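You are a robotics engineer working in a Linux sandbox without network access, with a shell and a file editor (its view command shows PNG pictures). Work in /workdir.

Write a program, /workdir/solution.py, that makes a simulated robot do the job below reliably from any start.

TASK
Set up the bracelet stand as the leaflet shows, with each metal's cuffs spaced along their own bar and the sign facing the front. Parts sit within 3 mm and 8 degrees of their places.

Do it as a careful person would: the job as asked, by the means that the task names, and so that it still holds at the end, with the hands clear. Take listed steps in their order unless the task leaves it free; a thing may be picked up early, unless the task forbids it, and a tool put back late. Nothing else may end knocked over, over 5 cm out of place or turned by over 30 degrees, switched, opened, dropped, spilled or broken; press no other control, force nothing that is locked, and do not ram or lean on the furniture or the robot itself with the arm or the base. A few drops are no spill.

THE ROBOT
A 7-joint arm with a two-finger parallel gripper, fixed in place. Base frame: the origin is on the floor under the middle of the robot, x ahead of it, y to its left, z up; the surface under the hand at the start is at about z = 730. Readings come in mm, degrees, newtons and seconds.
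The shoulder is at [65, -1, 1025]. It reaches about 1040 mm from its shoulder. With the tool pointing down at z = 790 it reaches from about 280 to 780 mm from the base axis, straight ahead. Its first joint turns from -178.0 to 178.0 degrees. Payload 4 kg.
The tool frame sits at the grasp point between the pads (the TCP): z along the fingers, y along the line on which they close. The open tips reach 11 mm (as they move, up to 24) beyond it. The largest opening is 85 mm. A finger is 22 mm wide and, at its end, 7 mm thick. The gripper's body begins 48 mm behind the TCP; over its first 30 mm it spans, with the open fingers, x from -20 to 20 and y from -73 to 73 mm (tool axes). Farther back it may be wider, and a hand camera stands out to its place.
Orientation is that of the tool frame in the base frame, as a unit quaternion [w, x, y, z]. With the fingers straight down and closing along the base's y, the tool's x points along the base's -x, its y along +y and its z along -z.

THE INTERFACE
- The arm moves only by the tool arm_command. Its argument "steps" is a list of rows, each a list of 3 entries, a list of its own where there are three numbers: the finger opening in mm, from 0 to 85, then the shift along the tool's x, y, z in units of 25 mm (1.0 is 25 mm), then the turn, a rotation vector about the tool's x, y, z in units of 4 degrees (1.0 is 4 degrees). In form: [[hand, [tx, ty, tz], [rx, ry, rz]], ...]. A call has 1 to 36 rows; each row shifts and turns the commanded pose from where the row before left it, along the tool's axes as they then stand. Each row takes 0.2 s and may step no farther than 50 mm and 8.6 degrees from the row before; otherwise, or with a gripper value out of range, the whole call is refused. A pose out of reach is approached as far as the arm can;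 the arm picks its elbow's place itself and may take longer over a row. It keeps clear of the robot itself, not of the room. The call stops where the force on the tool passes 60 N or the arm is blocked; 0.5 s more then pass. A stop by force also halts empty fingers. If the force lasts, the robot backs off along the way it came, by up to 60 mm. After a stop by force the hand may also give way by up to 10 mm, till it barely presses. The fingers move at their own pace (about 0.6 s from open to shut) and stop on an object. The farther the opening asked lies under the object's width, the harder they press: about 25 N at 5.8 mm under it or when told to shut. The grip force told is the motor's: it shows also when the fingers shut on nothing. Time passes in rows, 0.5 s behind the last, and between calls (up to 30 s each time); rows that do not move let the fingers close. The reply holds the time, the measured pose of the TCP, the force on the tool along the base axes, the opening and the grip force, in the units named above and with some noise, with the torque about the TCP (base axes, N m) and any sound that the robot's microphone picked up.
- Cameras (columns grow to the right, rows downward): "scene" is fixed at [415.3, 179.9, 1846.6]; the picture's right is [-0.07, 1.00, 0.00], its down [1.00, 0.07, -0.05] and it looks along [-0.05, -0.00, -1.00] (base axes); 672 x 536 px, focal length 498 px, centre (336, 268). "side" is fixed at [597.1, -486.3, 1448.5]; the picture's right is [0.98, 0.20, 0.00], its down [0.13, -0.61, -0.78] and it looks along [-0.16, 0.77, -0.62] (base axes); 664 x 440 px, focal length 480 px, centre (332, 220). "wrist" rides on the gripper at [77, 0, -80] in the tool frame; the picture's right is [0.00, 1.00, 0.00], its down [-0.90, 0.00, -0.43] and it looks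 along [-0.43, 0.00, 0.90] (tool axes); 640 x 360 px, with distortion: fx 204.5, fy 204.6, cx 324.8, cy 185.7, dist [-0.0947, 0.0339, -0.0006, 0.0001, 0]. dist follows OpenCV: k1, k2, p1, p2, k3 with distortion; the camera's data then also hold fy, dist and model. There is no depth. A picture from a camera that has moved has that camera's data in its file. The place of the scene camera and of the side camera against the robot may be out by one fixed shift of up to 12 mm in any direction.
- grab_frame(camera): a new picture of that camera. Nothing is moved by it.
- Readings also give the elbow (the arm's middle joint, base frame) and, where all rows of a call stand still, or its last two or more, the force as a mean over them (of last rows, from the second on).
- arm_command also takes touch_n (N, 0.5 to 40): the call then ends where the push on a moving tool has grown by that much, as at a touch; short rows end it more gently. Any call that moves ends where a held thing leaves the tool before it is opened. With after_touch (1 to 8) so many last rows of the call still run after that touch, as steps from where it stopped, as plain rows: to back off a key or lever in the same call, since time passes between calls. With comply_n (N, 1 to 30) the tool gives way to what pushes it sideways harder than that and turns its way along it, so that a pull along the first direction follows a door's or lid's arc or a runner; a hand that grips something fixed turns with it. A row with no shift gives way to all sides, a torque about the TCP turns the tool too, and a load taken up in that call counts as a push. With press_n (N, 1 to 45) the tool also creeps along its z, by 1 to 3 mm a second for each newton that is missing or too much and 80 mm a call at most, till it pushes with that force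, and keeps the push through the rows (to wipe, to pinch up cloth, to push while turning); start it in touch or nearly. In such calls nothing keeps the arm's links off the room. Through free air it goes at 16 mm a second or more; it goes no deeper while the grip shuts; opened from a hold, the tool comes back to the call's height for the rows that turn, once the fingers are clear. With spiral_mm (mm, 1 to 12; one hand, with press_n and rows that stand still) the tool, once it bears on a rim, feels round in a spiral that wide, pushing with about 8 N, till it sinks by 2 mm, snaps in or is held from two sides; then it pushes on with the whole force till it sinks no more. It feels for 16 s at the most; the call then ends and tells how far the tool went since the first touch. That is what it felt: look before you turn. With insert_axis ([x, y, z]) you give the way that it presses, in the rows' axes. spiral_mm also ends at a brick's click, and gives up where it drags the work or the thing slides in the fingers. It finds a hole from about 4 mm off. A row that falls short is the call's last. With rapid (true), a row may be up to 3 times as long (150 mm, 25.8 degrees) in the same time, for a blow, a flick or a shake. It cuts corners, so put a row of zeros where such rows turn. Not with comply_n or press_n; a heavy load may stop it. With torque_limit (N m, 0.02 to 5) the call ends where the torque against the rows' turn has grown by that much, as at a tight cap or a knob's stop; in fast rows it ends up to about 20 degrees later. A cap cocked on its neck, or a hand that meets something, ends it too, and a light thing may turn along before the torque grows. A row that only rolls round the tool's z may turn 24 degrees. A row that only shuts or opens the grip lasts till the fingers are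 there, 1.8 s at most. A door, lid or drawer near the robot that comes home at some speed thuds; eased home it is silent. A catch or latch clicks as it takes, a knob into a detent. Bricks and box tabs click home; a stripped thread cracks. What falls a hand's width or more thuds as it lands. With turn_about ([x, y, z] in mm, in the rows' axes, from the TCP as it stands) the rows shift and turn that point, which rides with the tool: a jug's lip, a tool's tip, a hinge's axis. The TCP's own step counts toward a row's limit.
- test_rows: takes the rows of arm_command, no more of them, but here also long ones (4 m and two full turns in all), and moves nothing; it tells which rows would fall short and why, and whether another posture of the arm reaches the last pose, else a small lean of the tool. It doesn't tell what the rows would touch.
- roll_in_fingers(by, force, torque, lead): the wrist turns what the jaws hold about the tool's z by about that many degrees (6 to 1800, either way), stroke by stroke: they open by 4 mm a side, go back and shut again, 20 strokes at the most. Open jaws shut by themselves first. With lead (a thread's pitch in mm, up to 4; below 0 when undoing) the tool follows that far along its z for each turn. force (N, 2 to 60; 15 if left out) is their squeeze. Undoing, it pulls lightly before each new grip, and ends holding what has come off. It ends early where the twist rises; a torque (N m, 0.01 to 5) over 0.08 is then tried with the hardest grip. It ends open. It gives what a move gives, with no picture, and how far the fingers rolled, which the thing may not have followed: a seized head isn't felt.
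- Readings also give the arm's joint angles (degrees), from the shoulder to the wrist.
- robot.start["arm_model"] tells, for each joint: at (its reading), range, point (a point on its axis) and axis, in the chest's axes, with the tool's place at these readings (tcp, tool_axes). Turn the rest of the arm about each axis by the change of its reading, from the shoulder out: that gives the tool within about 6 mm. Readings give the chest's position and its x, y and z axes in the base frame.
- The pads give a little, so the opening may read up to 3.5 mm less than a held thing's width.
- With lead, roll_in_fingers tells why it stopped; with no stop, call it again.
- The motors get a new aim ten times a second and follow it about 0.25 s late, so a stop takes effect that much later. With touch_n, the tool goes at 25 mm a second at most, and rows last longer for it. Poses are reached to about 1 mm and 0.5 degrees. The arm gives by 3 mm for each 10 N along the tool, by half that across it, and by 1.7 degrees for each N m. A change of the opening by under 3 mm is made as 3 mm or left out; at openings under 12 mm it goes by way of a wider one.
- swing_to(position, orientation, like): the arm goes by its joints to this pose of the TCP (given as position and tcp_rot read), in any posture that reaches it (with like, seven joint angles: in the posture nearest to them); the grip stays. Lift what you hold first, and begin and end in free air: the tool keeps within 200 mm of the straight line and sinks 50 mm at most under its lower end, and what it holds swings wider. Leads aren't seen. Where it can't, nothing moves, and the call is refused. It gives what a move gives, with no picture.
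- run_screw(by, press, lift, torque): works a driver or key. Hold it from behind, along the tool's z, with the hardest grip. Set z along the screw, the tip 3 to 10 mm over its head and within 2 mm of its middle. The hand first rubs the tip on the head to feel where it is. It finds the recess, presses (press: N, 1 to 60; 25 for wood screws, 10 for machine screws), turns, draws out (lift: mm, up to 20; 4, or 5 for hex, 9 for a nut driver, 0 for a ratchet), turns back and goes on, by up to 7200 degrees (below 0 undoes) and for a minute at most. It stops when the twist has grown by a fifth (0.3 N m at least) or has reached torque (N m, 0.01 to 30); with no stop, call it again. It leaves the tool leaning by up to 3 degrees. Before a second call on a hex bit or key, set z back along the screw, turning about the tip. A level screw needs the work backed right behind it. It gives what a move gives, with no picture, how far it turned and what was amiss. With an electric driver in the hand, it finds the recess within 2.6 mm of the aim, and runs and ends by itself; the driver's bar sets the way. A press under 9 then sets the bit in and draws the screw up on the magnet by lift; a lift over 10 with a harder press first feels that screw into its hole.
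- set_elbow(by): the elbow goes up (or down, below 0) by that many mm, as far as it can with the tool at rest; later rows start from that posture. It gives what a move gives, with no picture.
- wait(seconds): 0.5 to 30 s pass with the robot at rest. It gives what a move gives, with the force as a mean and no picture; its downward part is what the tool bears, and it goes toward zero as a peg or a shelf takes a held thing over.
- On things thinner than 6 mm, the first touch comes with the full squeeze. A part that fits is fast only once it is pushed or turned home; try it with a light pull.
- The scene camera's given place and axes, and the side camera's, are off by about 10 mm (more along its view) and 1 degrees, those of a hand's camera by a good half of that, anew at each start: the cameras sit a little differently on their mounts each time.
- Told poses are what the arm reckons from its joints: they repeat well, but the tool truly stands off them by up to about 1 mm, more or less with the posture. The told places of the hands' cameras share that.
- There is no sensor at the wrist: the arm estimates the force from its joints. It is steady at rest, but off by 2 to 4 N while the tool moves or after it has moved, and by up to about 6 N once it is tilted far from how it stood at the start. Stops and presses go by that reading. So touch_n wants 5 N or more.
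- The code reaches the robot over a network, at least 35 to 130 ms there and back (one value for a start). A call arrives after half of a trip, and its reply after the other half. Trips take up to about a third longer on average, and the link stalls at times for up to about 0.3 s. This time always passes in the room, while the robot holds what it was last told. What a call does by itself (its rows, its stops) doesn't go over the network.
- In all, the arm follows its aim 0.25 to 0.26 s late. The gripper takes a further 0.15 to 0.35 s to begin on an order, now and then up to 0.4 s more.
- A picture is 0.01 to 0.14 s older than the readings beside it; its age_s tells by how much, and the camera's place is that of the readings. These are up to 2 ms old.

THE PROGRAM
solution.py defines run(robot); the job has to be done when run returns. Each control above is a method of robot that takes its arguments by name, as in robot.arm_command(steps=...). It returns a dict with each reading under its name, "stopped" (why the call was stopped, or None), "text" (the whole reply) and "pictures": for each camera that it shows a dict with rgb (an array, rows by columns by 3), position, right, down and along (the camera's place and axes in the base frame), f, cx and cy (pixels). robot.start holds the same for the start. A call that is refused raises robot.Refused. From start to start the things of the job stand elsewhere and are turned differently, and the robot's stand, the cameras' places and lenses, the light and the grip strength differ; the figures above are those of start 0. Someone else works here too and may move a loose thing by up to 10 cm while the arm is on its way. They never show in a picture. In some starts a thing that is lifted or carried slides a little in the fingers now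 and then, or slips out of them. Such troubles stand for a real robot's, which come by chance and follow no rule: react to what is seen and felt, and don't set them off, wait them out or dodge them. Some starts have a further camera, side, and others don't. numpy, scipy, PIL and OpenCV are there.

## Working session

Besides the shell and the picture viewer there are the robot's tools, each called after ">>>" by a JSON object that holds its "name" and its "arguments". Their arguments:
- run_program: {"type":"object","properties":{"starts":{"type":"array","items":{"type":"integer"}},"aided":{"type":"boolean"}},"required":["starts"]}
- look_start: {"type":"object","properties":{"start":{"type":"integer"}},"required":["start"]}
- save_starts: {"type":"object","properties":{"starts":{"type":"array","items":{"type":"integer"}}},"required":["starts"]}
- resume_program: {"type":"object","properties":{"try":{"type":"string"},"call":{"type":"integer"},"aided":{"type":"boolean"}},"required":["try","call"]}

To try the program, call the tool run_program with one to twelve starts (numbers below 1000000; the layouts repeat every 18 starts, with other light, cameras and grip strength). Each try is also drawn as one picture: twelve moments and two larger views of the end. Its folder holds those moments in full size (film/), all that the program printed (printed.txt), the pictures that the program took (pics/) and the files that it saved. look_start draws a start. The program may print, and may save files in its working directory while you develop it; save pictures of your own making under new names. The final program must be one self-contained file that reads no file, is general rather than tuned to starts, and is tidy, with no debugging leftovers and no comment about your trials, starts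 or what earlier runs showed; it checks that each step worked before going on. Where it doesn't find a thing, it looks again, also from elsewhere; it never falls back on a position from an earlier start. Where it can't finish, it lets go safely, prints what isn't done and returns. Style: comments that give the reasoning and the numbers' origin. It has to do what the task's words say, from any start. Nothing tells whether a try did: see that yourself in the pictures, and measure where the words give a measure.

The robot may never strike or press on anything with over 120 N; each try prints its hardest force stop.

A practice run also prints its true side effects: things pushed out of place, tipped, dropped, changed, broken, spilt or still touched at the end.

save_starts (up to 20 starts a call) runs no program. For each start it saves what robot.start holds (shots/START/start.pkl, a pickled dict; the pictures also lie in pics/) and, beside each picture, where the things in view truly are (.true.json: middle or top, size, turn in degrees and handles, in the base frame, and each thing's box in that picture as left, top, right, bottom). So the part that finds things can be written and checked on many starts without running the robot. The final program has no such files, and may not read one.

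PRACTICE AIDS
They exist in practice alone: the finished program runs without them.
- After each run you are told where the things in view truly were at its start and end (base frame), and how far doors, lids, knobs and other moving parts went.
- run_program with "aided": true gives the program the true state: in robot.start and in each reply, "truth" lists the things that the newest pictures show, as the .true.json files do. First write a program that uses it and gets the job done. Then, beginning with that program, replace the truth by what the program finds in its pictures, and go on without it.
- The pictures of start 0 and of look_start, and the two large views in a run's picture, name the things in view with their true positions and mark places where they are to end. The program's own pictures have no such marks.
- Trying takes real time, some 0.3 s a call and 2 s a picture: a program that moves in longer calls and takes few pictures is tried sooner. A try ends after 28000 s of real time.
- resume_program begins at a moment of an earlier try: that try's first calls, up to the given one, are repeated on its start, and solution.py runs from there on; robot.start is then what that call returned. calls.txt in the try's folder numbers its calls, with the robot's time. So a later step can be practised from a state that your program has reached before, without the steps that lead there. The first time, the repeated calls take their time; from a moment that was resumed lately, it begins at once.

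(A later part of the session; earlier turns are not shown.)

```bash
cd /workdir && cat src/i_job.py && cat ed.py && cat build.py
```

```text
# ---------------------------------------------------------------- taking and setting a part

def fit_in_hand(bench, view, start):
    """The held part's pose in the tool as the view shows it, and how well it fits.

    Between the pads it can slide down, and swing if it is held beside its middle.
    """
    part, tool = bench.held, bench.tool
    at_pads = turn(Y, np.degrees(np.arctan2(-tool[2, 0], -tool[2, 2])))              # z points down
    lever = apply(inverse(at_pads) @ start, part.shape.middle)[0]
    T, share, seen = refit(bench, part, [view], tool @ start,
                           (0.2, 0.3, 3, 0.3, 3 if abs(lever) > 8 else 0.4, 0.3),
                           axes=inverse(start) @ at_pads)
    log('  in hand', to_twist(inverse(tool) @ T @ inverse(bench.in_hand)), round(share, 2), seen, bench.arm.width)  # DBG
    return inverse(tool) @ T, share


def follow_slide(bench):
    """Compares the held part with how it looked when taken: the errors of the fit cancel in that."""
    view, (then, share_then), skin = bench.look(), bench.as_seen, bench.held.shape.skin
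    now, share = fit_in_hand(bench, view, bench.in_hand)
    for drop in (5, 10):
        if share < 0.75 * share_then:
            lower = pose(-drop * bench.tool[2, :3]) @ bench.in_hand
            now, share = max((now, share), fit_in_hand(bench, view, lower), key=lambda fit: fit[1])
    if share < 0.5 * share_then:
        bench.load = np.vstack([apply(turn(Y, swing), bench.load) for swing in range(-90, 91, 30)])
        raise Trouble(f"the {bench.held.name} has shifted in the fingers")
    slide = from_twist(to_twist(now @ inverse(then)) * (1, 0, 1, 0, 1, 0))           # along the pads
    if np.linalg.norm(apply(slide @ then, skin) - apply(then, skin), axis=1).max() > bench.held.least_slide:
        log('  slid', to_twist(now @ inverse(then)))  # DBG
        bench.in_hand, bench.as_seen = slide @ bench.in_hand, (slide @ then, share_then)
        bench.load = apply(bench.in_hand, skin)


def let_go(bench):
    """Opens the fingers and draws them off."""
    part, tool = bench.held, bench.tool
    bench.arm.set_fingers(bench.grip.opening)
    part.T, bench.held = tool @ bench.in_hand, None
    part.stood_at = part.T
    bench.move([backed(tool, part.overlook)], 15)


def put_back(bench):
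    """Frees the hand after a trouble: lowers the part the way it came, as far as it goes."""
    part, way = bench.held, bench.way_out[::-1]
    if min(apart(bench.tool, T)[0] for T in along_path(way, 3)) > 8:
        bench.travel(way[0])
    bench.move([T for T in way if T[2, 3] < bench.tool[2, 3] + 1] or way[-1:], 10, touch=8)
    let_go(bench)
    part.lost, part.failed = True, part.failed + [way[-1]]


def fetch(bench, part, move):
    """Takes the part and lifts it clear."""
    arm, grip = bench.arm, move.grip
    part.stood_at = part.T
    bench.travel(backed(part.T @ grip.T, part.overlook), grip.opening)
    T, share, _ = refit(bench, part, [bench.look()], part.T, part.slack())
    log(part.name, 'at', to_twist(T), 'moved', to_twist(inverse(part.T) @ T), round(share, 2))  # DBG
    if share < part.good_fit:
        part.lost = True
        raise Trouble(f"the {part.name} is not where it was")
    way_out = [on @ inverse(part.T) @ T @ grip.T for on in [part.T] + move.way_out]
    part.T, part.aims, at = T, part.aims + [move.place], way_out[0]
    above = backed(at, part.overlook)
    touched = bench.move([above, backed(at, 8)], 12, touch=8) or bench.move([at], 5, touch=8)
    log('  down', touched, to_twist(inverse(at) @ bench.tool), arm.reading['ft_force'], arm.reading['joint angles'])  # DBG
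    if touched and bench.tool[2, 3] > at[2, 3] + 2.5:
        bench.move([above], 12)
        part.lost, part.failed = True, part.failed + [at]
        raise Trouble(f"the fingers met something at the {part.name}")
    arm.set_fingers(0)
    # The pads centre the part between them; otherwise it stays where it was.
    beside = to_twist(inverse(bench.tool) @ at)
    bench.held, bench.grip, bench.way_out = part, grip, way_out
    bench.in_hand = shift(beside[0], 0, beside[2]) @ inverse(grip.T)
    bench.load = apply(bench.in_hand, part.shape.skin)
    bench.as_seen = fit_in_hand(bench, bench.view(bench.picture()), bench.in_hand)
    if not bench.fingers_hold(grip) or bench.as_seen[1] < 0.6 * part.good_fit:
        width = arm.width
        let_go(bench)
        part.lost = True
        raise Trouble(f"the fingers, at {width:.0f} mm, do not hold the {part.name} as they should")
    if bench.move(way_out[1:], 12, touch=7):         # more would lift the mat's end
        raise Trouble(f"the {part.name} catches on something")
    follow_slide(bench)


def hang_true(bench, end):
    """Lifts the held cuff off its bar and sets it down anew while the arm has left it beside its
    aim: from beside the bar's crest, a cuff rolls by 5 degrees for each mm."""
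    for _ in range(5):
        miss = (apply(bench.tool @ bench.in_hand, CUFF_DROP * Z) - apply(end, CUFF_DROP * Z))[:2]
        log('  hang', apply(bench.tool @ bench.in_hand, 15 * Z) - apply(end, 15 * Z), bench.arm.reading['ft_force'])  # DBG
        if np.all(np.abs(miss) < (0.9, 0.4)):
            break
        aim = shift(*-miss / 2, 0) @ bench.tool      # the other half is chance, anew in each move
        bench.move([up(3) @ aim, aim], 1.5, touch=8)


def seat(bench, part, place):
    """Sets the held part in the place, trying a little differently where it meets a rim."""
    for attempt in range(len(ASIDE)):
        way = part.way_in(place, attempt)
        bench.travel(way[0] @ inverse(bench.in_hand))
        follow_slide(bench)
        tools = [T @ inverse(bench.in_hand) for T in way]
        touched = bench.move(tools[:2], 12, touch=8) or bench.move(tools[2:], 3, touch=part.push)
        short = bench.tool[2, 3] - tools[-1][2, 3]
        log('  seat', attempt, touched, (bench.tool - tools[-1])[:3, 3], bench.arm.reading['ft_force'], bench.arm.reading['joint angles'])  # DBG
        if short < part.caught:
            if isinstance(part, Cuff) and over(BOARD, *place[:2, 3]):
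                hang_true(bench, way[-1])
            return let_go(bench)
        bench.move([up(tools[0][2, 3] - bench.tool[2, 3]) @ bench.tool], 10)
    raise Trouble(f"the {part.name} does not go into its place")


def nudge(bench, cuff, place):
    """Sets a cuff right on its bar, if there is a grip for that: drawn off askew, it may lift the bar."""
    move = Planner(bench, cuff, cuff.twins[:1]).righting(place)
    if move:
        log('plan nudge', cuff.name, round(move.room, 1), move.grip.width, to_twist(move.place))  # DBG
        change = inverse(cuff.T) @ move.place
        fetch(bench, cuff, move)
        # It is moved by as much as it was seen to be off: the error of the hand's place drops out.
        end = bench.way_out[0] @ inverse(move.grip.T) @ change
        bench.move([T @ inverse(bench.in_hand) for T in (up(3) @ end, end)], 2, touch=8)
        hang_true(bench, end)
        let_go(bench)
    return bool(move)


def shove(bench, part):
    """Pushes a part that lies too hemmed in for any grip into the open. Tells whether it could try."""
    planner = Planner(bench, part)
    for beside, by in itertools.product((0, 0.7, -0.7), planner.slides()):
        path = planner.push(by, beside)
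        if path:
            log('plan shove', part.name, by, to_twist(path[1]))  # DBG
            bench.travel(path[0])
            part.lost = True
            if bench.move(path[1:2], 10, touch=7) or bench.move(path[2:3], 5, touch=10):
                log('  shove touched', bench.tool[:3, 3] - path[1][:3, 3])  # DBG
                path[3:] = [pose(-2 * unit(by)) @ bench.tool @ up(-back) for back in (0, 80)]
            else:
                part.T = part.stood_at = pose(by) @ part.T
            bench.move(path[3:], 12)
            return True
    return False


def inspect(bench, part, place):
    """Measures a part that has been set at place; from low down too, if it seems not to be there."""
    views, starts, middle = [bench.look()], [place], apply(place, part.shape.middle)
    if part.sticks:
        # From above alone, a part that rests on a rim with one end or both looks as if it were home.
        views += close_views(bench, part, place)
        starts += [pose(middle + 6 * Z) @ turn(axis, 5) @ pose(-middle) @ place for axis in (X, -X, Y, -Y)]
        starts += [up(6) @ place, up(12) @ place]
    for more in (True, True, False):
        home, *stuck = (refit(bench, part, views, start, part.seated_play) for start in starts)
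        T, share, _ = max([home] + [result for result in stuck if result[1] > home[1] + 0.05],
                          key=lambda result: result[1])
        log('  inspect', part.name, to_twist(inverse(place) @ T), round(share, 2), home[2], round(home[1], 2), np.array([s[1] for s in stuck]))  # DBG
        part.T = part.stood_at = T
        if more and (share < part.good_fit or not part.is_at(place)):
            views += low_look(bench, part, middle, views[1:])
        else:
            break
    part.lost = share < part.good_fit


def transfer(bench, part, move):
    log('plan', part.name, round(move.room, 1), move.grip.width, len(move.way_out), to_twist(move.place))  # DBG
    fetch(bench, part, move)
    seat(bench, part, move.place)
    inspect(bench, part, move.place)


def carry(bench, part, place):
    """Makes the part's next move towards place. Tells whether there is one."""
    if isinstance(part, Cuff) and part.off(place)[0] < 15 and nudge(bench, part, place):
        return True
    move = None
    if isinstance(part, Post) and lean_of(part.T[:3, 2]) < 15 and not turn_of_peg(bench, part):
        move = Planner(bench, part).away_from(part.T[:3, 3])         # in the open, the peg shows all round
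    if isinstance(part, Sign):
        read_sign(bench, part)
    if isinstance(part, Cuff):                       # if it can be, its stamp faces the way it did in the kit
        planner = Planner(bench, part, part.twins[:1])
        move = planner.move(part.T, place, planner.ways_out(part.T))
    move = move or Planner(bench, part).plan(place)
    if move:
        transfer(bench, part, move)
    return bool(move)


def make_room(bench, part, reach):
    """Sets aside the nearest part that is within reach of this one. Tells whether there was one."""
    def gap_to(other):
        return clearance(apply(part.T, part.shape.skin), other.solids(), reach)

    for other in sorted(bench.parts(), key=gap_to):
        bears_nothing = isinstance(other, (Cuff, Sign)) or not over(BOARD, *other.T[:2, 3])
        if other is not part and gap_to(other) < reach and bears_nothing:
            move = Planner(bench, other).away_from(apply(part.T, part.shape.middle))
            if move:
                leant_on_it = gap_to(other) < 3
                transfer(bench, other, move)
                part.lost = leant_on_it
                return True
    return False


# ---------------------------------------------------------------- the job

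# One step of the leaflet: parts that are all alike, and their places in the order of filling.
Step = collections.namedtuple("Step", "parts places")


def note_metal(bench, part, views):
    part.metal = tint(bench, part, part.T, views) if part.colour is None else part.colour
    if part.metal is None:
        part.metal = tint(bench, part, part.T, low_look(bench, part, part.T[:3, 3], []))
    if part.metal is None:
        raise Stuck(f"the metal of a {part.name} is not to be made out")


def survey(bench):
    """Finds the kit, and returns the leaflet's steps."""
    sides = [Side("side", shift(*place, MAT_Z + TAB_DEPTH)) for place in SIDE_HOLDERS]
    bars = [Bar("bar", shift(u, v, MAT_Z + BAR_RADIUS) @ turn(Z, 90)) for u, v in BAR_PLACES]
    cuffs = [Cuff("cuff", T) for T in Cuff.racks]
    sign, post, rings = Sign("sign", Sign.racks[0]), Post("post"), [Ring("ring"), Ring("ring")]
    leaflet = Thing("leaflet", LEAFLET, shift(50, 230, TABLE_Z))
    bench.things = [*sides, *bars, *cuffs, sign, leaflet, post, *rings]
    pictures = [find_stand(bench)] + tour(bench)
    share = bench.calibrate(pictures)
    if share < 0.7:                                  # over 0.9 is usual
        pictures += tour(bench, 40)
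        if bench.calibrate(pictures) < 0.7:
            raise Stuck("the kit does not look as it should")
    log('survey', round(share, 2), to_twist(bench.frame), to_twist(bench.mount_error))  # DBG
    views = [bench.view(picture) for picture in pictures]
    find_leaflet(bench, leaflet, views)
    for part in (*sides, *bars, *cuffs, sign):
        part.T, share, _ = refit(bench, part, nearest(views, part.T[:3, 3], 4), part.T, part.play)
        part.lost = share < part.good_fit
        if share < 0.7: log('  kit', part.name, to_twist(part.T), round(share, 2))  # DBG
    for part in bench.things:
        if part.T is None:                           # post and rings may stand anywhere
            search(bench, part, views, WORK_AREA, 42 if part is post else 12)
        elif part.lost:
            find(bench, part)
    find_all(bench)
    for part in (*cuffs, *rings):
        note_metal(bench, part, views)
    log('metals', [c.metal.round(2).tolist() for c in sorted(cuffs, key=lambda c: -c.metal[0]) + rings])  # DBG
    # Copper is the reddest of the metals and aluminium the least; brass is yellower than silver.
    cuffs.sort(key=lambda cuff: -cuff.metal[0])
    rings.sort(key=lambda ring: -ring.metal[1])
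    steps = [Step(sides, [shift(u, 0, 0) for u in (SLOT_U, -SLOT_U)]),
             Step(bars, [shift(0, v, floor + BAR_END / 2) for v, floor in NOTCHES])]
    for k in (2, 1, 0):
        (v, floor), row = NOTCHES[k], sorted(cuffs[3 * k:3 * k + 3], key=lambda cuff: cuff.T[1, 3])
        steps.append(Step(row, [shift(u, v, floor + BAR_END / 2 - CUFF_DROP) for u in CUFF_PLACES]))
        for cuff in row:
            cuff.name = CUFF_METALS[k] + " cuff"
    steps.append(Step([post], [shift(*HOLE, 0)]))
    for k, (ring, metal) in enumerate(zip(rings, ("brass", "silver"))):
        ring.name = metal + " ring"
        steps.append(Step([ring], [shift(*HOLE, FLANGE_TOP + (k + 0.5) * RING_HEIGHT)]))
    return steps + [Step([sign], [shift(0, SIGN_V, -SIGN_DEPTH)])]


def empty_places(step):
    return [place for place in step.places if not any(part.is_at(place) for part in step.parts)]


def advance(bench, step):
    """Brings one of the step's parts nearer to the first of its empty places."""
    place = empty_places(step)[0]
    spare = [part for part in step.parts if not any(part.is_at(other) for other in step.places)]
    spare.sort(key=lambda part: not part.aims)
    means = ((carry, place), (make_room, 6), (shove,), (make_room, 40))
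    if not any(act(bench, part, *details) for act, *details in means for part in spare):
        raise Stuck(f"there is no room to grip the {spare[0].name}")


def work(bench, steps):
    """Works on the first step that is not done, or no longer, till there is none. After any trouble
    it frees the hand, looks again and goes on."""
    tries = collections.Counter()
    for _ in range(150):
        try:
            if bench.held:
                put_back(bench)
            find_all(bench)
            for cuff in bench.parts(Cuff):
                if cuff.is_on_bar() and cuff.gauged is not cuff.T:
                    gauge(bench, cuff)
            undone = [k for k, step in enumerate(steps) if empty_places(step)]
            if not undone:
                return
            tries[undone[0]] += 1
            if tries[undone[0]] > 10 + 5 * len(steps[undone[0]].places):
                break
            advance(bench, steps[undone[0]])
        except Trouble as trouble:
            print(f"Trouble: {trouble}.")
            log('TROUBLE', trouble, bench.tool[:3, 3], bench.arm.reading['clock'])  # DBG
    raise Stuck("the troubles do not end")


def review(bench):
    """Looks over the finished stand for parts that have left their places since."""
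    recheck(bench, look_around(bench, (30, 0, 60), 230, (10, 90, 170)))


def leave(bench):
    """Sets down what the hand still holds, and takes the hand up and clear."""
    for _ in range(2):
        try:
            if bench.held:
                put_back(bench)
        except Trouble:
            bench.way_out = [bench.tool, pose((*bench.tool[:2, 3], TABLE_Z + 25), bench.tool[:3, :3])][::-1]
    if bench.frame is not None and not bench.held:
        bench.visit(near_views(bench, BOARD[0], 430, 90))


def run(robot):
    bench, steps = Bench(robot), []
    try:
        steps = survey(bench)
        work(bench, steps)
        review(bench)
        work(bench, steps)
    except (Stuck, robot.Refused) as reason:
        print(f"Stopped: {reason}.")
    leave(bench)
    missing = [step.parts[0].name for step in steps for _ in empty_places(step)] if steps else ["all parts"]
    print("Not in place: " + ", ".join(missing) + "." if missing else "The stand is set up.")
def sub(p,*pairs):
    p='/workdir/src/'+p; s=open(p).read()
    for a,b in pairs:
        if isinstance(a,tuple):
            i=s.index(a[0]); j=s.index(a[1],i) if a[1] else len(s); s=s[:i]+b+s[j:]
        else:
            assert a in s,(p,a); s=s.replace(a,b)
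    open(p,'w').write(s)
import glob,sys,re
s='\n\n'.join(open(f).read().rstrip('\n')+'\n' for f in sorted(glob.glob('/workdir/src/[a-y]_*.py')))
open('/workdir/core.py','w').write(s+'\ndef log(*a): print(*a)\n')
if len(sys.argv)>1 and sys.argv[1]=='final': open('/workdir/solution.py','w').write(''.join(l for l in s.splitlines(True) if '# DBG' not in l))
elif len(sys.argv)>1: open('/workdir/solution.py','w').write(s+'\n\n'+'\n'.join(open(f).read() for f in sys.argv[1:]))
```

```bash
cd /workdir && cat src/g_survey.py
```

```text
# ---------------------------------------------------------------- finding things

WORK_AREA = np.array([(-530, -180), (595, 405)])     # the table, as far back as the arm reaches
LETTERS = 0.015      # the brightness varies by about 0.05 over lettering, by under 0.01 on a blank face


def near_views(bench, target, distance, yaw, tilt=0):
    """Viewpoints onto target, those most like the one asked for first."""
    choices = itertools.product(range(-180, 180, 15), range(-40, 50, 10), (0, 30, 60, 120, 180))
    for by, new_tilt, farther in sorted(choices, key=lambda c: abs(c[0]) / 2 + abs(c[1] - tilt) + c[2] / 2):
        yield bench.viewpoint(target, distance + farther, yaw + by, new_tilt)


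def look_around(bench, target, distance, yaws, tilt=-15):
    """Views of target from these sides, or from as near them as the arm gets."""
    views = []
    for yaw in yaws:
        if bench.visit(T for T in near_views(bench, target, distance, yaw, tilt) if all(
                apart(T @ bench.mount, view.camera)[0] > distance / 4 for view in views)):
            views.append(bench.look())
    return views


def close_views(bench, part, T):
    return look_around(bench, apply(T, part.shape.middle), 125 + 0.7 * part.shape.radius, (90, 210, -30))


def find_stand(bench):
    """Sets the frame to some mm. Returns a picture from high over the base board."""
    arm, pictures = bench.arm, bench.robot.start["pictures"]
    frame = find_mat(pictures.values())
    if not any(arm.face(share * arm.azimuth()) for share in (1, 0.7, 0.3)):
        raise Stuck("the arm does not get into its working posture")
    for azimuth in (0, 45, 0, -45):
        if frame is None and arm.face(azimuth):      # the arm may have hidden the mat: look past it
            frame = find_mat([bench.picture(camera) for camera in pictures])
    if frame is None:
        raise Stuck("the mat with the kit is not to be seen")
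    bench.frame = bench.surveyed_frame = frame
    bench.visit(near_views(bench, BOARD[0], 430, 90))
    picture = bench.picture()
    closer = find_mat([picture])
    if closer is not None and apart(closer, frame)[0] < 60:
        bench.frame = bench.surveyed_frame = closer
    return picture


def tour(bench, aside=0):
    """Pictures of the whole work area. They differ widely in direction, which is what tells the
    camera's error on its mount from an error in the stand's place."""
    pictures = []
    for u, v, yaw, tilt in ((-240, 30, 90, 0), (-90, 150, 170, -10), (-20, -60, 180, -20),
                            (110, 170, 90, 30), (340, 170, 45, 20), (440, 20, 45, 25),
                            (250, -70, 0, -10)):
        if bench.visit(near_views(bench, (u + aside, v, MAT_Z), 270, yaw + aside, tilt)):
            pictures.append(bench.picture())
    return pictures


def find_leaflet(bench, leaflet, views):
    """It stands behind the board, and the hand has to keep clear of it."""
    for view in views:
        view.explain(bench.solids([leaflet]))
    turns = [turn(Z, yaw) for yaw in range(-20, 21, 2)]
    fits = [fit(LEAFLET, T, views, [], (20, 20, 0.3, 1, 0.2, 4), reaches=(9, 6, 4, 2.5))
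            for T in scan(LEAFLET, turns, views, [], (-90, 270, 100), (135, 455, 115), 5, 4)]
    leaflet.T = max(fits, key=lambda result: result[1])[0]


def refit(bench, part, views, T, sigma, **options):
    """Fits the part from T. Returns the pose, the share of its edge points that fit, their number."""
    return fit(part.shape, T, views, bench.solids([part]) + FIXTURES.solids, sigma, **options)


def settled(part, T):
    """T set exactly upright or flat on the ground, if it is that to within the error of a fit;
    else only lifted out of the ground, which shadows make a fit sink into."""
    def gap_under(T):
        points = apply(T, part.shape.skin)
        return np.min(points[:, 2] - ground(points[:, 0], points[:, 1], -2))

    axis, middle = T[:3, :3] @ part.axis, apply(T, part.shape.middle)
    off = (lean_of(axis) + 45) % 90 - 45
    level = pose(middle) @ turn(unit(np.cross(axis, Z)), off) @ pose(-middle) @ T
    if -5 < gap_under(level) < 2.5 and abs(off) < 200 / part.shape.radius:
        return up(-gap_under(level)) @ level
    return up(-gap_under(T)) @ T if -5 < gap_under(T) < 0 else T


def candidates(bench, part, views, low, high, leans, count, guesses=()):
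    """Poses with the part's middle between low and high, and their likeness, the best first."""
    shape, others = part.shape, bench.solids([part]) + FIXTURES.solids[2:]   # all but mat and board
    plain = [thing for thing in bench.things
             if thing.shape in (SIDE, BAR) and thing.shape is not shape and not thing.lost]
    for view in views:
        view.explain(bench.solids([part, *plain]) + FIXTURES.solids[2:], plain)
    spacing = np.clip(shape.radius / 13, 2.5, 5)
    fineness = 2 if guesses and shape.radius < 50 else 1     # a small part in a small space: that is cheap
    step = np.degrees(3 * spacing / shape.radius) / fineness
    turns = orientations(part.axis, leans, step, part.spins, part.stances)
    found, obstacles = [], bench.obstacles([part])
    thick = [solid for solid in obstacles if solid.half.min() > 4.5]
    for T in [*guesses, *scan(shape, turns, views, thick, low, high, spacing, count * fineness, fineness)]:
        close, tried = nearest(views, apply(T, shape.middle), 5), [T]
        for reaches in ((1.6 * spacing, spacing, 2, 1.5), (2.5, 1.5))[:1 + (len(part.fine_spins) > 1)]:
            tried[-1] = max((tried[-1] @ turn(part.axis, spin) for spin in part.fine_spins),
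                            key=lambda spun: likeness(shape, spun, close, []))
            tried.append(refit(bench, part, close, tried[-1], (4, 4, 4, 10, 10, 10), axes=pose(shape.middle),
                               reaches=reaches)[0])
        # It should touch something and reach into nothing; in a slot it is up to 9 mm inside the board.
        for T in tried:
            gap = abs(clearance(apply(T, shape.edges[:, :3]), obstacles))
            if gap < 9.5:
                found.append((T, likeness(shape, T, close, others) - 0.015 * max(gap - 2, 0)))
    found.sort(key=lambda result: -result[1])
    middles = [apply(T, shape.middle) for T, _ in found]
    return [result for k, result in enumerate(found)
            if all(np.linalg.norm(middles[k] - better) > 20 for better in middles[:k])]


def confirm(bench, part, T):
    """Looks closely from three sides. If the part is about at T, notes its pose and returns True."""
    shape, middle, views = part.shape, apply(T, part.shape.middle), close_views(bench, part, T)
    groups = [[lean for lean in leans if abs(lean - lean_of(T[:3, :3] @ part.axis)) < 65] for leans in part.leans]
    found = [result for leans in groups if leans
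             for result in candidates(bench, part, views, middle - 12, middle + 12, leans, 4, [T])]
    for T, _ in sorted(found, key=lambda result: -result[1])[:1]:
        others = bench.solids() + FIXTURES.solids[2:]
        fits = [refit(bench, part, views, T @ turn(part.axis, spin), (1, 1, 1, 8, 8, 8),
                      axes=pose(shape.middle), reaches=(3, 2, 1.5))[0] for spin in part.fine_spins]
        T = settled(part, max(fits, key=lambda spun: likeness(shape, spun, views, others)))
        share, alike = refit(bench, part, views, T, None, reaches=())[1], likeness(shape, T, views, others)
        log('  confirm', part.name, to_twist(T), round(share, 2), round(alike, 2), len(views), round(clearance(apply(T, shape.edges[:, :3]), bench.obstacles([part])), 1))  # DBG
        if share > part.good_fit and alike > max(0.2, part.unmistaken - share):
            if part.T is not None:
                T = min((T @ twin for twin in shape.twins), key=lambda twin: apart(twin, part.T)[1])
            part.T, part.lost = T, False
            part.colour = tint(bench, part, T, views)
    return not part.lost


def search(bench, part, views, area, top=140):
    """Seeks the part in the views, first as it likely lies. Tells whether it was found."""
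    doubtful = []
    for leans in part.leans:
        found = candidates(bench, part, views, (*area[0], TABLE_Z + 3), (*area[1], top), leans,
                           int(20 + part.shape.radius / 2))
        log('  search', part.name, leans, [(*apply(T, part.shape.middle).round().tolist(), round(float(a), 2)) for T, a in found[:4]])  # DBG
        likely = [T for T, alike in found[:2] if alike > 0.26]
        if any(confirm(bench, part, T) for T in likely):
            return True
        doubtful += [result for result in found[len(likely):] if result[1] > 0.1]
    doubtful.sort(key=lambda result: -result[1])
    return any(confirm(bench, part, T) for T, _ in doubtful[:3])


def take_stock(bench, spot):
    """Looks around a spot after a trouble, and finds the mat anew: it lies loose. Returns the views."""
    pictures = [view.picture for view in look_around(bench, (*spot[:2], 0), 300, (0, 90, 180, 270))]
    before = bench.surveyed_frame
    share = bench.calibrate(pictures, mount_too=False)
    if share < 0.6:
        bench.surveyed_frame = find_mat(pictures)
        if bench.surveyed_frame is None or bench.calibrate(pictures, mount_too=False) < 0.6:
            bench.frame = bench.surveyed_frame = before
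            raise Stuck("the mat is not where it was")
    log('  stock', round(share, 2), to_twist(inverse(before) @ bench.frame))  # DBG
    for thing in bench.things:
        if thing.T is not None and not over(MAT, *thing.T[:2, 3]):
            thing.T = inverse(bench.frame) @ before @ thing.T
    return [bench.view(picture) for picture in pictures]


def recheck(bench, views):
    """Notes the parts that the views, and then closer ones, show to have left their places."""
    def is_gone(part, shown_in):
        _, share, seen = refit(bench, part, shown_in, part.T, (0.7, 0.7, 0.7, 1, 1, 1))
        if seen > 60 and share < 0.8 * part.good_fit: log('  recheck', part.name, part.T[:3, 3], round(share, 2), seen)  # DBG
        return seen > 60 and share < 0.8 * part.good_fit

    for part in bench.parts():
        if not part.lost:
            part.lost = (is_gone(part, nearest(views, apply(part.T, part.shape.middle), 3))
                         and is_gone(part, close_views(bench, part, part.T) or views))


def still_at(bench, part, T, views):
    """Whether the lost part is about at T after all, perhaps askew; notes its pose if so."""
    middle, leans = apply(T, part.shape.middle), lean_of(T[:3, :3] @ part.axis) + np.array([0, 7, -7, 14, -14])
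    found = candidates(bench, part, views, middle - 25, middle + 25, leans, 12, [T])
    log('  still at', part.name, [(*apply(T, part.shape.middle).round().tolist(), round(float(a), 2)) for T, a in found[:2]])  # DBG
    return any(alike > 0.24 and confirm(bench, part, T) for T, alike in found[:1])


def find(bench, part):
    """Finds a lost part: where it last stood or was to go, around where it was lost, then anywhere."""
    if part.T is not None:
        spot, reach = apply(part.T, part.shape.middle), 150 + part.shape.radius / 2
        below = [T for T in part.aims[-1:] if np.linalg.norm((T - part.T)[:2, 3]) < 60]
        views = take_stock(bench, spot)
        found = (any(still_at(bench, part, T, views) for T in [part.stood_at, *below])
                 or search(bench, part, views, np.clip([spot[:2] - reach, spot[:2] + reach], *WORK_AREA))
                 or any(is_on_post(bench, part, T) for T in below))
        recheck(bench, views)
        for cuff in bench.parts(Cuff):               # a knock may have rolled them, which hardly shows
            if np.linalg.norm(cuff.T[:2, 3] - spot[:2]) < reach:
                cuff.gauged = None
        if found:
            return
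    for aside in (40, -40):
        if search(bench, part, [bench.view(picture) for picture in tour(bench, aside)], WORK_AREA, 80):
            return
    raise Stuck(f"the {part.name} is nowhere to be seen")


def find_all(bench):
    """Finds all lost parts, the large ones first, as the hand has to stay over their height.

    Where they have the same shape, their metals tell which is which.
    """
    found = []
    for _ in range(12):
        lost = sorted((part for part in bench.things if part.lost), key=lambda part: -part.shape.radius)
        if not lost:
            break
        find(bench, lost[0])
        found.append(lost[0])
    else:
        raise Stuck("the parts do not stay where they are seen")
    for a, b in itertools.permutations(found, 2):
        if a.shape is b.shape and not any(tints is None for tints in (a.metal, b.metal, a.colour, b.colour)):
            if (a.metal - b.metal) @ (a.colour - b.colour) < 0:
                a.T, a.colour, b.T, b.colour = b.T, b.colour, a.T, a.colour


def tint(bench, part, T, views):
    """Logs of red over green and of green over blue where the part's outer wall is, if it is at T."""
    if part.wall is None:
        return None
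    points, colours = apply(T, part.wall), [np.zeros((0, 3))]
    outwards = unit(points - T[:3, 3])
    for view in nearest(views, T[:3, 3], 4):
        facing = (unit(view.eye - points) * outwards).sum(axis=1) > 0.3
        shown = points[facing & view.unhidden(points, bench.solids())]
        colours.append(sample(view.image, view.project(shown)[0]) + 4)
    colours = np.vstack(colours)
    colours = colours[colours.max(axis=1) < 250]     # highlights have no colour
    return np.median(np.log(colours[:, :2] / colours[:, 1:]), axis=0) if len(colours) > 4 else None


def low_look(bench, part, target, others, spread=32):
    """A list of the view onto target from 25 degrees over the table, and at least spread degrees
    from the other views; empty if the hand gets to no such place."""
    solids = [s for s in bench.solids([part]) + FIXTURES.solids[2:] if s.distance(target[None])[0] > 18]

    def viewpoints():
        for distance, tilt, yaw in itertools.product((130, 160, 200, 250), (-35, -25, -15), range(0, 360, 15)):
            eye, T = target + distance * heading(yaw, 25), hand_down(yaw, tilt)
            alike = (heading(yaw, 25) @ unit(view.eye - target) > np.cos(np.radians(spread)) for view in others)
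            if not any(alike) and not any(solid.hides(target[None], eye, 10)[0] for solid in solids):
                yield pose(eye - (T @ bench.mount)[:3, 3]) @ T

    return [bench.look()] if bench.visit(viewpoints()) else []


def is_on_post(bench, part, place):
    """Whether the part is a ring that has dropped onto the post; notes that place if so.

    Its edges lie too near the post's to tell, but from low down its colour does. The bare shaft is
    yellower by 0.1 at its foot than higher up, a brass ring by 0.5, a silver one by -0.1.
    """
    views = []
    for _ in range(2 if isinstance(part, Ring) and over(BOARD, *place[:2, 3]) else 0):
        views += low_look(bench, part, place[:3, 3], views)
        metal, wood = (tint(bench, part, T, views) for T in (place, shift(*HOLE, 34)))
        log('  on post', metal, wood, len(views))  # DBG
        if metal is not None and wood is not None and abs(metal[1] - wood[1] - 0.1) > 0.15:
            part.T, part.lost = place, False
            break
    return not part.lost


def roll_of(bench, cuff, T, views):
    """By how many degrees the cuff is rolled against T, and by how much that beats all other rolls.

    A fit slides along the rims without noticing. Only the gap tells: it lacks the rims, and on each
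    side of it an end's edge runs across the band.
    """
    outwards = np.array([heading(90, angle) for angle in range(360)])
    solids = bench.solids([cuff]) + FIXTURES.solids[2:] + [s.moved(T) for s in CUFF.solids[1:-1]]

    def shown(view, points, directions, by_chance):
        rows = np.c_[apply(T, points), np.broadcast_to(directions, points.shape) @ T[:3, :3].T]
        return view.agreement(rows) @ (1, -by_chance) * view.unhidden(rows[:, :3], solids)

    rims = ends = 0
    for view in views:
        view.explain([], [thing for thing in bench.things if thing.shape in (SIDE, BAR)])
        inside = ((apply(inverse(T), view.eye) - CUFF_RADIUS * outwards) * outwards).sum(axis=1) < 0
        arc = (CUFF_RADIUS - CUFF_WALL * inside[:, None]) * outwards
        rims += sum(shown(view, arc + side * CUFF_WIDTH * X, np.cross(X, outwards), 0.25) for side in (-0.5, 0.5))
        ends += sum(shown(view, arc + along * X, X, 0.1) for along in range(-5, 6, 2))
    rolls = np.arange(-145, 146)                     # any farther, and it would fall off
    gaps = (270 + rolls[:, None] + np.arange(-CUFF_GAP // 2, CUFF_GAP // 2 + 1)) % 360
    scores = 2 * ends[gaps[:, [0, -1]]].sum(axis=1) - rims[gaps[:, 2:-2]].sum(axis=1) / 2
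    roll = rolls[scores.argmax()]
    return roll, scores.max() - scores[abs(rolls - roll) > 8].max()


def gauge(bench, cuff):
    """Measures a cuff on its bar, where friction may hold it rolled. Its ends show between the bars
    and past its neighbours from four sides, 30 degrees off the line of the bar."""
    views, level = [], max((cuff.T @ spin for spin in levelled(cuff.T, X)), key=lambda T: T[2, 2])
    for yaws, tilt in (((30, 150, 210, 330), -5), ((45, 135, 225, 315), -20)):
        views += look_around(bench, level[:3, 3] - 20 * Z, 150, yaws, tilt)
        T, share, _ = refit(bench, cuff, views, level, cuff.seated_play)
        roll, lead = roll_of(bench, cuff, T, views)
        log('  gauge', cuff.name, to_twist(T)[:3], to_twist(inverse(level) @ T)[3:], round(share, 2), len(views), 'roll', roll, 'lead', round(lead))  # DBG
        if share > cuff.good_fit and lead > 10:      # a lead of about 20 is usual
            break
    just_found = cuff.T is not cuff.stood_at
    if share < 0.8 * cuff.good_fit and not just_found:
        cuff.lost = True
        raise Trouble(f"the {cuff.name} does not hang where it did")
    cuff.T = cuff.stood_at = cuff.gauged = T @ turn(X, roll)


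def turn_of_peg(bench, post):
    """Fits the square peg of the standing post, which shows under the flange only from low down.

    Tells whether its turn is beyond doubt. From one side alone, or from sides 45 degrees apart, a
    square turned to the left looks much like one turned to the right.
    """
    views = []
    for _ in range(3):
        views += low_look(bench, post, post.T[:3, 3] - 7 * Z, views, spread=46)
    T, share, _ = refit(bench, post, views, post.T, post.play)
    if views and share < post.good_fit:
        post.lost = True
        raise Trouble("the post is not where it was")
    others = bench.solids([post]) + FIXTURES.solids + [s.moved(T) for s in POST.solids[1:]]
    fits = [fit(PEG, T @ turn(Z, yaw), views, others, (0.2, 0.2, 0.2, 0.1, 0.1, 6), reaches=(2.5, 1.5, 1.5))
            for yaw in range(0, 90, 10)]
    log('  peg', len(views), round(share, 2), [(round(float(to_twist(f[0])[5] % 90)), round(f[1] * f[2])) for f in fits])  # DBG
    best, share, seen = max(fits, key=lambda result: result[1] * result[2])
    post.T = pose(T[:3, 3], best[:3, :3])
    rivals = [result for result in fits if post.off(result[0])[1] > 20]
    return len(views) > 1 and all(rival[1] * rival[2] < 0.85 * share * seen for rival in rivals)


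def lettering(bench, sign, T, views):
    """How much the brightness varies from letter to letter, on the two halves of the front that the
    sign would have at T; None if no view shows that face."""
    x, z = np.meshgrid(np.arange(-50, 50.0), np.r_[10:18, 25:33])
    points = apply(T, np.dstack([x, np.full_like(x, -3), z]))
    best, variation = 0.25, None
    for view in views:
        shown = view.unhidden(points.reshape(-1, 3), bench.solids([sign]) + FIXTURES.solids)
        facing = shown.mean() * unit(view.eye - points[8, 50]) @ -T[:3, 1]
        if facing > best:
            patch = np.log(sample(view.image, view.project(points)[0]).sum(axis=2) + 10)
            detail = np.abs(cv2.blur(patch, (3, 3)) - cv2.blur(patch, (15, 3))) * shown.reshape(x.shape)
            best, variation = facing, [np.median(half) for half in np.split(detail, 2)]
    log('  lettering', round(best, 2), variation and np.round(variation, 4).tolist())  # DBG
    return variation


def read_sign(bench, sign):
    """Turns the sign's pose so that its lettering is at the front and in the upper half."""
    middle, back = pose(SIGN.middle), np.degrees(np.arctan2(sign.T[1, 1], sign.T[0, 1]))
    views = look_around(bench, apply(sign.T, SIGN.middle), 150, (back, back + 180))
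    T, share, _ = refit(bench, sign, views, sign.T, sign.slack())
    if views and share < sign.good_fit:
        sign.lost = True
        raise Trouble("the sign is not where it was")
    flipped = T @ turn(Z, 180)
    front, rear = (lettering(bench, sign, side, views) for side in (T, flipped))
    if (rear and max(rear) > LETTERS) or (front and max(front) < LETTERS and not rear):
        T, front = flipped, rear
    if front and front[0] > max(LETTERS, front[1]):
        T = T @ middle @ turn(Y, 180) @ inverse(middle)
    sign.T = T
```

```bash
cd /workdir && cat src/h_plan.py; grep -n "SURROUNDINGS" -A4 src/b_kit.py; cat dbg.py x_run.py x_drop.py
```

```text
# ---------------------------------------------------------------- planning a move

AMPLE_ROOM = 4
FAIR_ROOM = 0.7                                      # with less, a further stop is the safer way
LEAST_ROOM = -1.5                                    # the hand's solids are a little generous
HANDY_REACH = (380, 680)                             # from the robot's axis, most grips can be had
MOST_LEAN = 57                                       # degrees; beyond, the wrist gets near the table

# Take the part with grip, lift it along way_out and set it at place, with so much room for the hand.
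Move = collections.namedtuple("Move", "room grip way_out place")


def backed(tool, distance):
    """The tool drawn upwards in the plane of its pads, so that open fingers slide off a part."""
    closing = tool[:3, 1]
    return pose(distance * unit(Z - closing[2] * closing)) @ tool


def lean_of_hand(tool):
    return lean_of(-tool[:3, 2])


class Planner:
    """Finds grips and moves for one part, among the other things as they now lie."""

    def __init__(self, bench, part, twins=None):
        self.bench, self.part, self.obstacles = bench, part, bench.obstacles([part])
        self.twins = twins or part.twins
        self.rooms, self.grip_lists = {}, {}         # a search for stops asks for the same ones often

    def hand_room(self, poses, opening):
        return self.bench.room(poses, opening, self.obstacles, spacing=4, enough=AMPLE_ROOM + 1)

    def room_for(self, grip, way):
        """The open hand's clearance along a way that ends at the part, less a little if awkward."""
        key = (grip.opening, np.round(way, 2).tobytes())
        if key not in self.rooms:
            self.rooms[key], joints = -np.inf, self.bench.posture(way[-1])
            if joints is not None and self.bench.posture(way[0]) is not None:
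                # The tips come close to the ground by design: there they only must not touch it.
                room = self.hand_room([backed(way[-1], 3)] + way[:-1], grip.opening)
                if room > LEAST_ROOM and self.hand_room(way[-1:], grip.width) > min(room - 1, 0.2):
                    self.rooms[key] = room - abs(joints[6]) / 250 - lean_of_hand(way[-1]) / 200
        return self.rooms[key]

    def grips(self, T):
        """The part's grips at T from above, but for those that have failed there."""
        key = T.tobytes()
        if key not in self.grip_lists:
            self.grip_lists[key] = [
                grip for grip in self.part.grips(T) if lean_of_hand(T @ grip.T) < MOST_LEAN
                and not any(max(apart(T @ grip.T, other)) < 9 for other in self.part.failed)]
        return self.grip_lists[key]

    def end_of(self, grip, place):
        """The room that this grip has at place, and the twin of place where it has the most."""
        best = (-np.inf, place)
        for end in (place @ twin for twin in self.twins):
            if lean_of_hand(end @ grip.T) < MOST_LEAN:
                way = [T @ grip.T for T in self.part.way_in(end, 0)]
                room = self.room_for(grip, [backed(way[-1], self.part.overlook)] + way)
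                if room > best[0] + 0.01:
                    best = (room, end)
        return best

    def ways_out(self, T):
        """Paths on which the part at T catches on nothing: the first of its own ways or else, for
        each of 8 headings, the shortest that draws it level from under what is over it."""
        points, top = self.part.shape.edges[:, :3], up(self.part.overlook)
        allowed = clearance(apply(T, points), self.obstacles, 0) - 1

        def is_free(way):
            return all(clearance(apply(on, points), self.obstacles, 0) > allowed
                       for on in along_path([T] + way, 3))

        def drawn(by):
            return [up(2.5) @ T, pose(by + 2.5 * Z) @ T, pose(by) @ top @ T]

        ways = [way for way in self.part.ways_out(T) if is_free(way)][:1]
        for ahead in map(heading, range(0, 360, 45)) if not ways else ():
            free = (drawn((far + 5) * ahead) for far in (5, 15, 25, 40, 60, 85, 115)  # 5 mm to spare
                    if is_free(drawn(far * ahead)) and is_free(drawn((far + 5) * ahead)))
            ways += itertools.islice(free, 1)
        return sorted(ways, key=lambda way: apart(way[-1], T)[0])

    def move(self, T, place, ways_out, tight=False):
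        """The first of the part's grips with ample room at T and at place, else the one with the most.

        For a tight move the fingers open by only 2.5 mm a side, and may brush what is around.
        """
        part, best = self.part, Move(LEAST_ROOM if tight else FAIR_ROOM, None, None, None)
        ups = np.array([(place @ twin)[2, :3] for twin in self.twins])
        for grip in self.grips(T) if ways_out else ():
            if np.min(ups @ grip.T[:3, 2]) > -np.cos(np.radians(MOST_LEAN)):
                continue
            tool, grip = T @ grip.T, grip._replace(opening=grip.width + 5) if tight else grip
            room = self.room_for(grip, [backed(tool, by) for by in (part.overlook, 20, 0)])
            if room > best.room:
                room_there, end = self.end_of(grip, place)
                room = min(room, room_there + part.snug)
            for way in ways_out:
                if room > best.room and self.bench.posture(way[-1] @ grip.T) is not None:
                    lifted = along_path([tool] + [on @ grip.T for on in way], 20)
                    room_out = min(room, self.hand_room(lifted, grip.width) + 1)
                    if room_out > best.room:
                        best = Move(room_out, grip, way, end)
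            if best.room > AMPLE_ROOM:
                break
        return best if best.grip else None

    def righting(self, place):
        """A move that lifts the part only just off its support and turns it towards place, as far
        as one grip allows; or None."""
        T = self.part.T
        level = min((place @ twin for twin in self.part.twins), key=lambda twin: apart(twin, T)[1])
        ends = (pose(place[:3, 3], between(T, level, share)[:3, :3]) for share in (1, 0.6, 0.3))
        return next(filter(None, (self.move(T, end, [[up(2.5) @ T]]) for end in ends)), None)

    def open_places(self, lies):
        """The most open spot of level ground for the part, for each of these turns and 8 headings."""
        shape, places = self.part.shape, []
        solids = self.bench.solids([self.part]) + FIXTURES.solids[2:] + SURROUNDINGS[1:]
        u, v = np.meshgrid(*map(np.arange, *WORK_AREA, (10, 10)))
        level = ground(u, v).astype(np.float32)
        spots = np.c_[u.ravel(), v.ravel(), level.ravel() + 5]
        room = np.min([s.distance(spots) for s in solids], axis=0).reshape(u.shape)
        room = np.float32(np.minimum(room, 90) * over(TABLE, u, v, -30))
        if shape.radius < 80:                        # a small or thin part could drop into a slot
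            room *= ~over(BOARD, u, v)
        reach = np.linalg.norm(apply(self.bench.frame, spots)[:, :2], axis=1).reshape(u.shape)
        for lie, yaw in itertools.product(lies, range(0, 360, 45)):
            T = turn(Z, yaw) @ lie @ pose(-shape.middle)
            skin, footprint = apply(T, shape.skin), np.zeros((25, 25), np.uint8)
            footprint[tuple(np.round(skin[:, 1::-1].T / 10).astype(int) + 12)] = 1
            free = cv2.erode(room, footprint, borderValue=0) * (np.clip(reach, *HANDY_REACH) == reach)
            free *= cv2.erode(level, footprint) == cv2.dilate(level, footprint)
            if free.max() > 8:
                spot = spots[np.argmax(free - abs(reach - np.mean(HANDY_REACH)) / 30)]
                places.append(pose(spot) @ up(-5 - skin[:, 2].min()) @ T)
        return places

    def stops(self):
        """The places where the part can be set down for a while."""
        part, others = self.part, self.bench.solids([self.part])
        # A part that has fallen into a tight spot may first have to be lifted out just as it lies.
        as_it_lies = [pose(rotation=part.T[:3, :3])] if lean_of(part.T[:3, 2]) > 15 else []
        racks = [T for T in part.racks if clearance(apply(T, part.shape.skin), others) > 15]
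        return racks + self.open_places([*part.lies, *as_it_lies])

    def away_from(self, spot):
        """A move to a stop that leaves the hand room at that spot, or None.

        Whatever only leans on the part slides off as it is lifted.
        """
        part = self.part
        ways_out = self.ways_out(part.T) or part.ways_out(part.T)[:1]
        far = [T for T in self.stops() if np.linalg.norm(apply(T, part.shape.skin) - spot, axis=1).min() > 70]
        return next(filter(None, (self.move(part.T, T, ways_out, tight)
                                  for tight in (False, True) for T in far)), None)

    def plan(self, place):
        """The part's next move: to place if some grip allows that, else to where it can be taken
        anew, on the way with the fewest such stops. None if there is no way."""
        part, ways_out = self.part, self.ways_out(self.part.T)
        direct = self.move(part.T, place, ways_out)
        if direct or not ways_out:
            return direct
        all_stops = [(T, self.ways_out(T)) for T in self.stops()]
        for tight in (False, True):
            stops, ends = all_stops, [place]
            while ends:
                first = next(filter(None, (self.move(part.T, end, ways_out, tight) for end in ends)), None)
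                if first:
                    return first
                leads_on = [any(self.move(T, end, ways, tight) for end in ends) for T, ways in stops]
                ends = [T for (T, _), leads in zip(stops, leads_on) if leads]
                stops = [stop for stop, leads in zip(stops, leads_on) if not leads]
        return None

    def slides(self):
        """Level shifts that the part is free to make, those that take it most into the open first."""
        part, skin = self.part, apply(self.part.T, self.part.shape.skin)
        foot = min(skin[:, 2].mean(), skin[:, 2].min() + 9.5)        # what is lower hardly hinders a grip
        walls = [s for s in self.obstacles if s.bounds[1, 2] > foot]
        gap, own_yaw = clearance(skin, self.obstacles, 0), np.degrees(np.arctan2(part.T[1, 0], part.T[0, 0]))

        def worth(points):
            reach = np.linalg.norm(apply(self.bench.frame, points.mean(axis=0))[:2])
            space = np.min([s.distance(points) for s in walls], axis=0)
            return np.minimum(space, 50).mean() - abs(reach - np.clip(reach, *HANDY_REACH)) / 15

        found, rim = [], max(rim for rim in range(-30, 30, 2) if over(TABLE, *skin[:, :2].T, -rim - 2).all())
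        for yaw in range(0, 360, 15) if gap > -4 else ():    # deeper in a solid, it stands in a holder
            best = (worth(skin) + 0.5, None)
            for distance in range(5, 201, 5):
                by = distance * heading(own_yaw + yaw)
                on_table = over(TABLE, *(skin + by)[:, :2].T, -rim).all()
                if not on_table or clearance(skin + by, self.obstacles, 0) < gap - 1.5:
                    break
                best = max(best, (worth(skin + by) - distance / 50, by), key=lambda slide: slide[0])
            found.append(best)
        found = [by for _, by in sorted(found, key=lambda slide: -slide[0]) if by is not None]
        return found + [by / 2 for by in found if np.linalg.norm(by) > 25]

    def push(self, by, beside=0):
        """The path of the shut fingers that pushes the part by that shift, or None. Low down and in
        line with its middle, it neither tips nor turns much; beside is a share of its half width."""
        bench, part, ahead, across = self.bench, self.part, unit(by), unit(np.cross(Z, by))
        skin = apply(part.T, part.shape.skin)
        aim = apply(part.T, part.shape.middle) + beside * np.ptp(skin @ across) / 2 * across
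        heights = np.arange(skin[:, 2].min() + 4, skin[:, 2].max() - 2, 6)[:5]
        for tilt, height, aside in itertools.product((0, 20, -20, 40, -40, 52, -52), heights, (90, -90, 0, 180)):
            yaw = np.degrees(np.arctan2(by[1], by[0])) + aside
            corner = 11 * np.sin(np.radians(abs(tilt)))      # the tips' lowest corner, under their middle
            tool = shift(*aim[:2], height + corner) @ hand_down(yaw, tilt) @ up(-tip_reach(0))
            hand = apply(tool, hand_skin(0, 4))
            hand = hand[hand[:, 2] < skin[:, 2].max() + 1]
            back = next((back for back in np.arange(part.shape.radius + 60, -20, -3)
                         if clearance(hand - back * ahead, part.solids(), 1) < 1), None)
            if back is not None:
                start, end = pose(-(back + 7) * ahead) @ tool, pose(by - back * ahead) @ tool
                off = pose(-6 * ahead) @ end
                path = [start @ up(-80), start, end, off, off @ up(-80)]
                if (self.hand_room(path, 0) > 1 and all(bench.posture(T) is not None for T in path)
                        and bench.room(along_path(path[:2], 10), 0, part.solids(), spacing=4) > 2
                        and self.hand_room(along_path(path, 10), 0) > 1):
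                    return path
        return None
112:SURROUNDINGS = [box(TABLE[0] - 20 * Z, (*TABLE[1], 40)), box((-570, 200, 300), (40, 900, 700)),
113-                box((430, 330, TABLE_Z + 12), (190, 90, 24))]
114-
115-
116-def over(area, u, v, margin=0):
# ======== practice only
import pickle, time as _time, traceback, copy, os
class Recorder:
    def __init__(s, robot, replay=()):
        s.robot, s.log, s.replay = robot, [], list(replay)
        s.start = robot.start
        if s.replay: s.start = s.replay.pop(0)[2]
        s.log.append(('start', {}, s.start)); s.t0=_time.time()
    def __getattr__(s, name):
        if name == 'Refused': return s.robot.Refused
        def call(**k):
            r = s.replay.pop(0)[2] if s.replay else getattr(s.robot, name)(**k)
            s.log.append((name, k, r))
            return r
        return call
    def save(s):
        out=[]
        for n,k,r in s.log:
            r=dict(r)
            if r.get('pictures'):
                r['pictures']={c:dict(p,rgb=cv2.imencode('.png',p['rgb'])[1]) for c,p in r['pictures'].items()}
            out.append((n,k,r))
        pickle.dump(out,open('log.pkl','wb'))
def load_log(f):
    log=pickle.load(open(f,'rb'))
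    for n,k,r in log:
        for p in (r.get('pictures') or {}).values(): p['rgb']=cv2.imdecode(p['rgb'],1)
    return log
np.set_printoptions(precision=2,suppress=True,linewidth=200)
LOG=[]; SNAPS={}
def log(*a):
    LOG.append(f'[{len(REC.log)-1}] '+' '.join(str(x) for x in a))
    open('log.txt','w').write('\n'.join(LOG)+'\n')
    b=BENCH[0]
    SNAPS.setdefault(len(REC.log)-1,dict(frame=b.frame,surveyed=b.surveyed_frame,mount=b.mount_error,things=[(type(t).__name__,t.name,t.T,t.lost) for t in b.things]))
    pickle.dump(SNAPS,open('snaps.pkl','wb'))
BENCH=[]; _init=Bench.__init__
def _i(s,r): _init(s,r); BENCH[:]=[s]
Bench.__init__=_i
_run=run
def run(robot):
    global REC
    REC=Recorder(robot)
    try: _run(REC)
    except Exception: traceback.print_exc(file=__import__('sys').stdout)
    REC.save()
# practice only: lets chosen parts fall
ODDS=dict(Side=0.0,Bar=0.0,Cuff=0.35,Post=0.3,Ring=0.2,Sign=0.4); LATE=0.8; TOSS=0
_move,_fetch=Bench.move,fetch
class D: rng=None; plan=None; done=set()
def fetch(bench,part,move):
    if D.rng is None: D.rng=np.random.default_rng(int(bench.robot.start['pictures']['wrist']['rgb'].sum())+SEED)
    D.plan=None
    if id(part) not in D.done and D.rng.random()<ODDS[type(part).__name__]:
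        D.plan=['z',D.rng.uniform(25,180),0] if D.rng.random()>LATE else ['s',D.rng.uniform(300,650),0]
        if D.plan[0]=='z' and D.rng.random()<TOSS: D.plan=['t',50,0]
    D.done.add(id(part)); _fetch(bench,part,move)
def move(self,path,step,touch=None):
    if self.held and D.plan:
        fine=along_path([self.tool]+list(path),3); last=self.tool
        for k,T in enumerate(fine):
            D.plan[2]+=apart(last,T)[0]; last=T
            if D.plan[2]>D.plan[1]:
                plan,D.plan=D.plan,None
                _move(self,fine[:k+1],step,touch)
                if plan[0]=='t':
                    p=self.held; s=D.rng.choice([-1,1])
                    if isinstance(p,Bar): G=shift(-D.rng.uniform(22,30)*(1 if self.tool[0,3]>-250 else -1),0,-20)@self.tool
                    elif isinstance(p,Sign): G=shift(0,D.rng.uniform(20,50),0)@self.tool@turn(X,s*20)
                    else: G=self.tool@turn(heading(D.rng.uniform(0,360)),35)
                    _move(self,[G],12)
                log('DROP',self.held.name,plan[0],round(plan[1]),(self.tool@self.in_hand)[:3,3])
                self.arm.set_fingers(min(self.grip.width+(5 if plan[0]!='t' else 16),85)); self.arm.send([self.arm.tool]*2); self.arm.opening=0.
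                return _move(self,[up(0.5)@self.tool]*4,step)
    return _move(self,path,step,touch)
Bench.move=move
SEED=1
```

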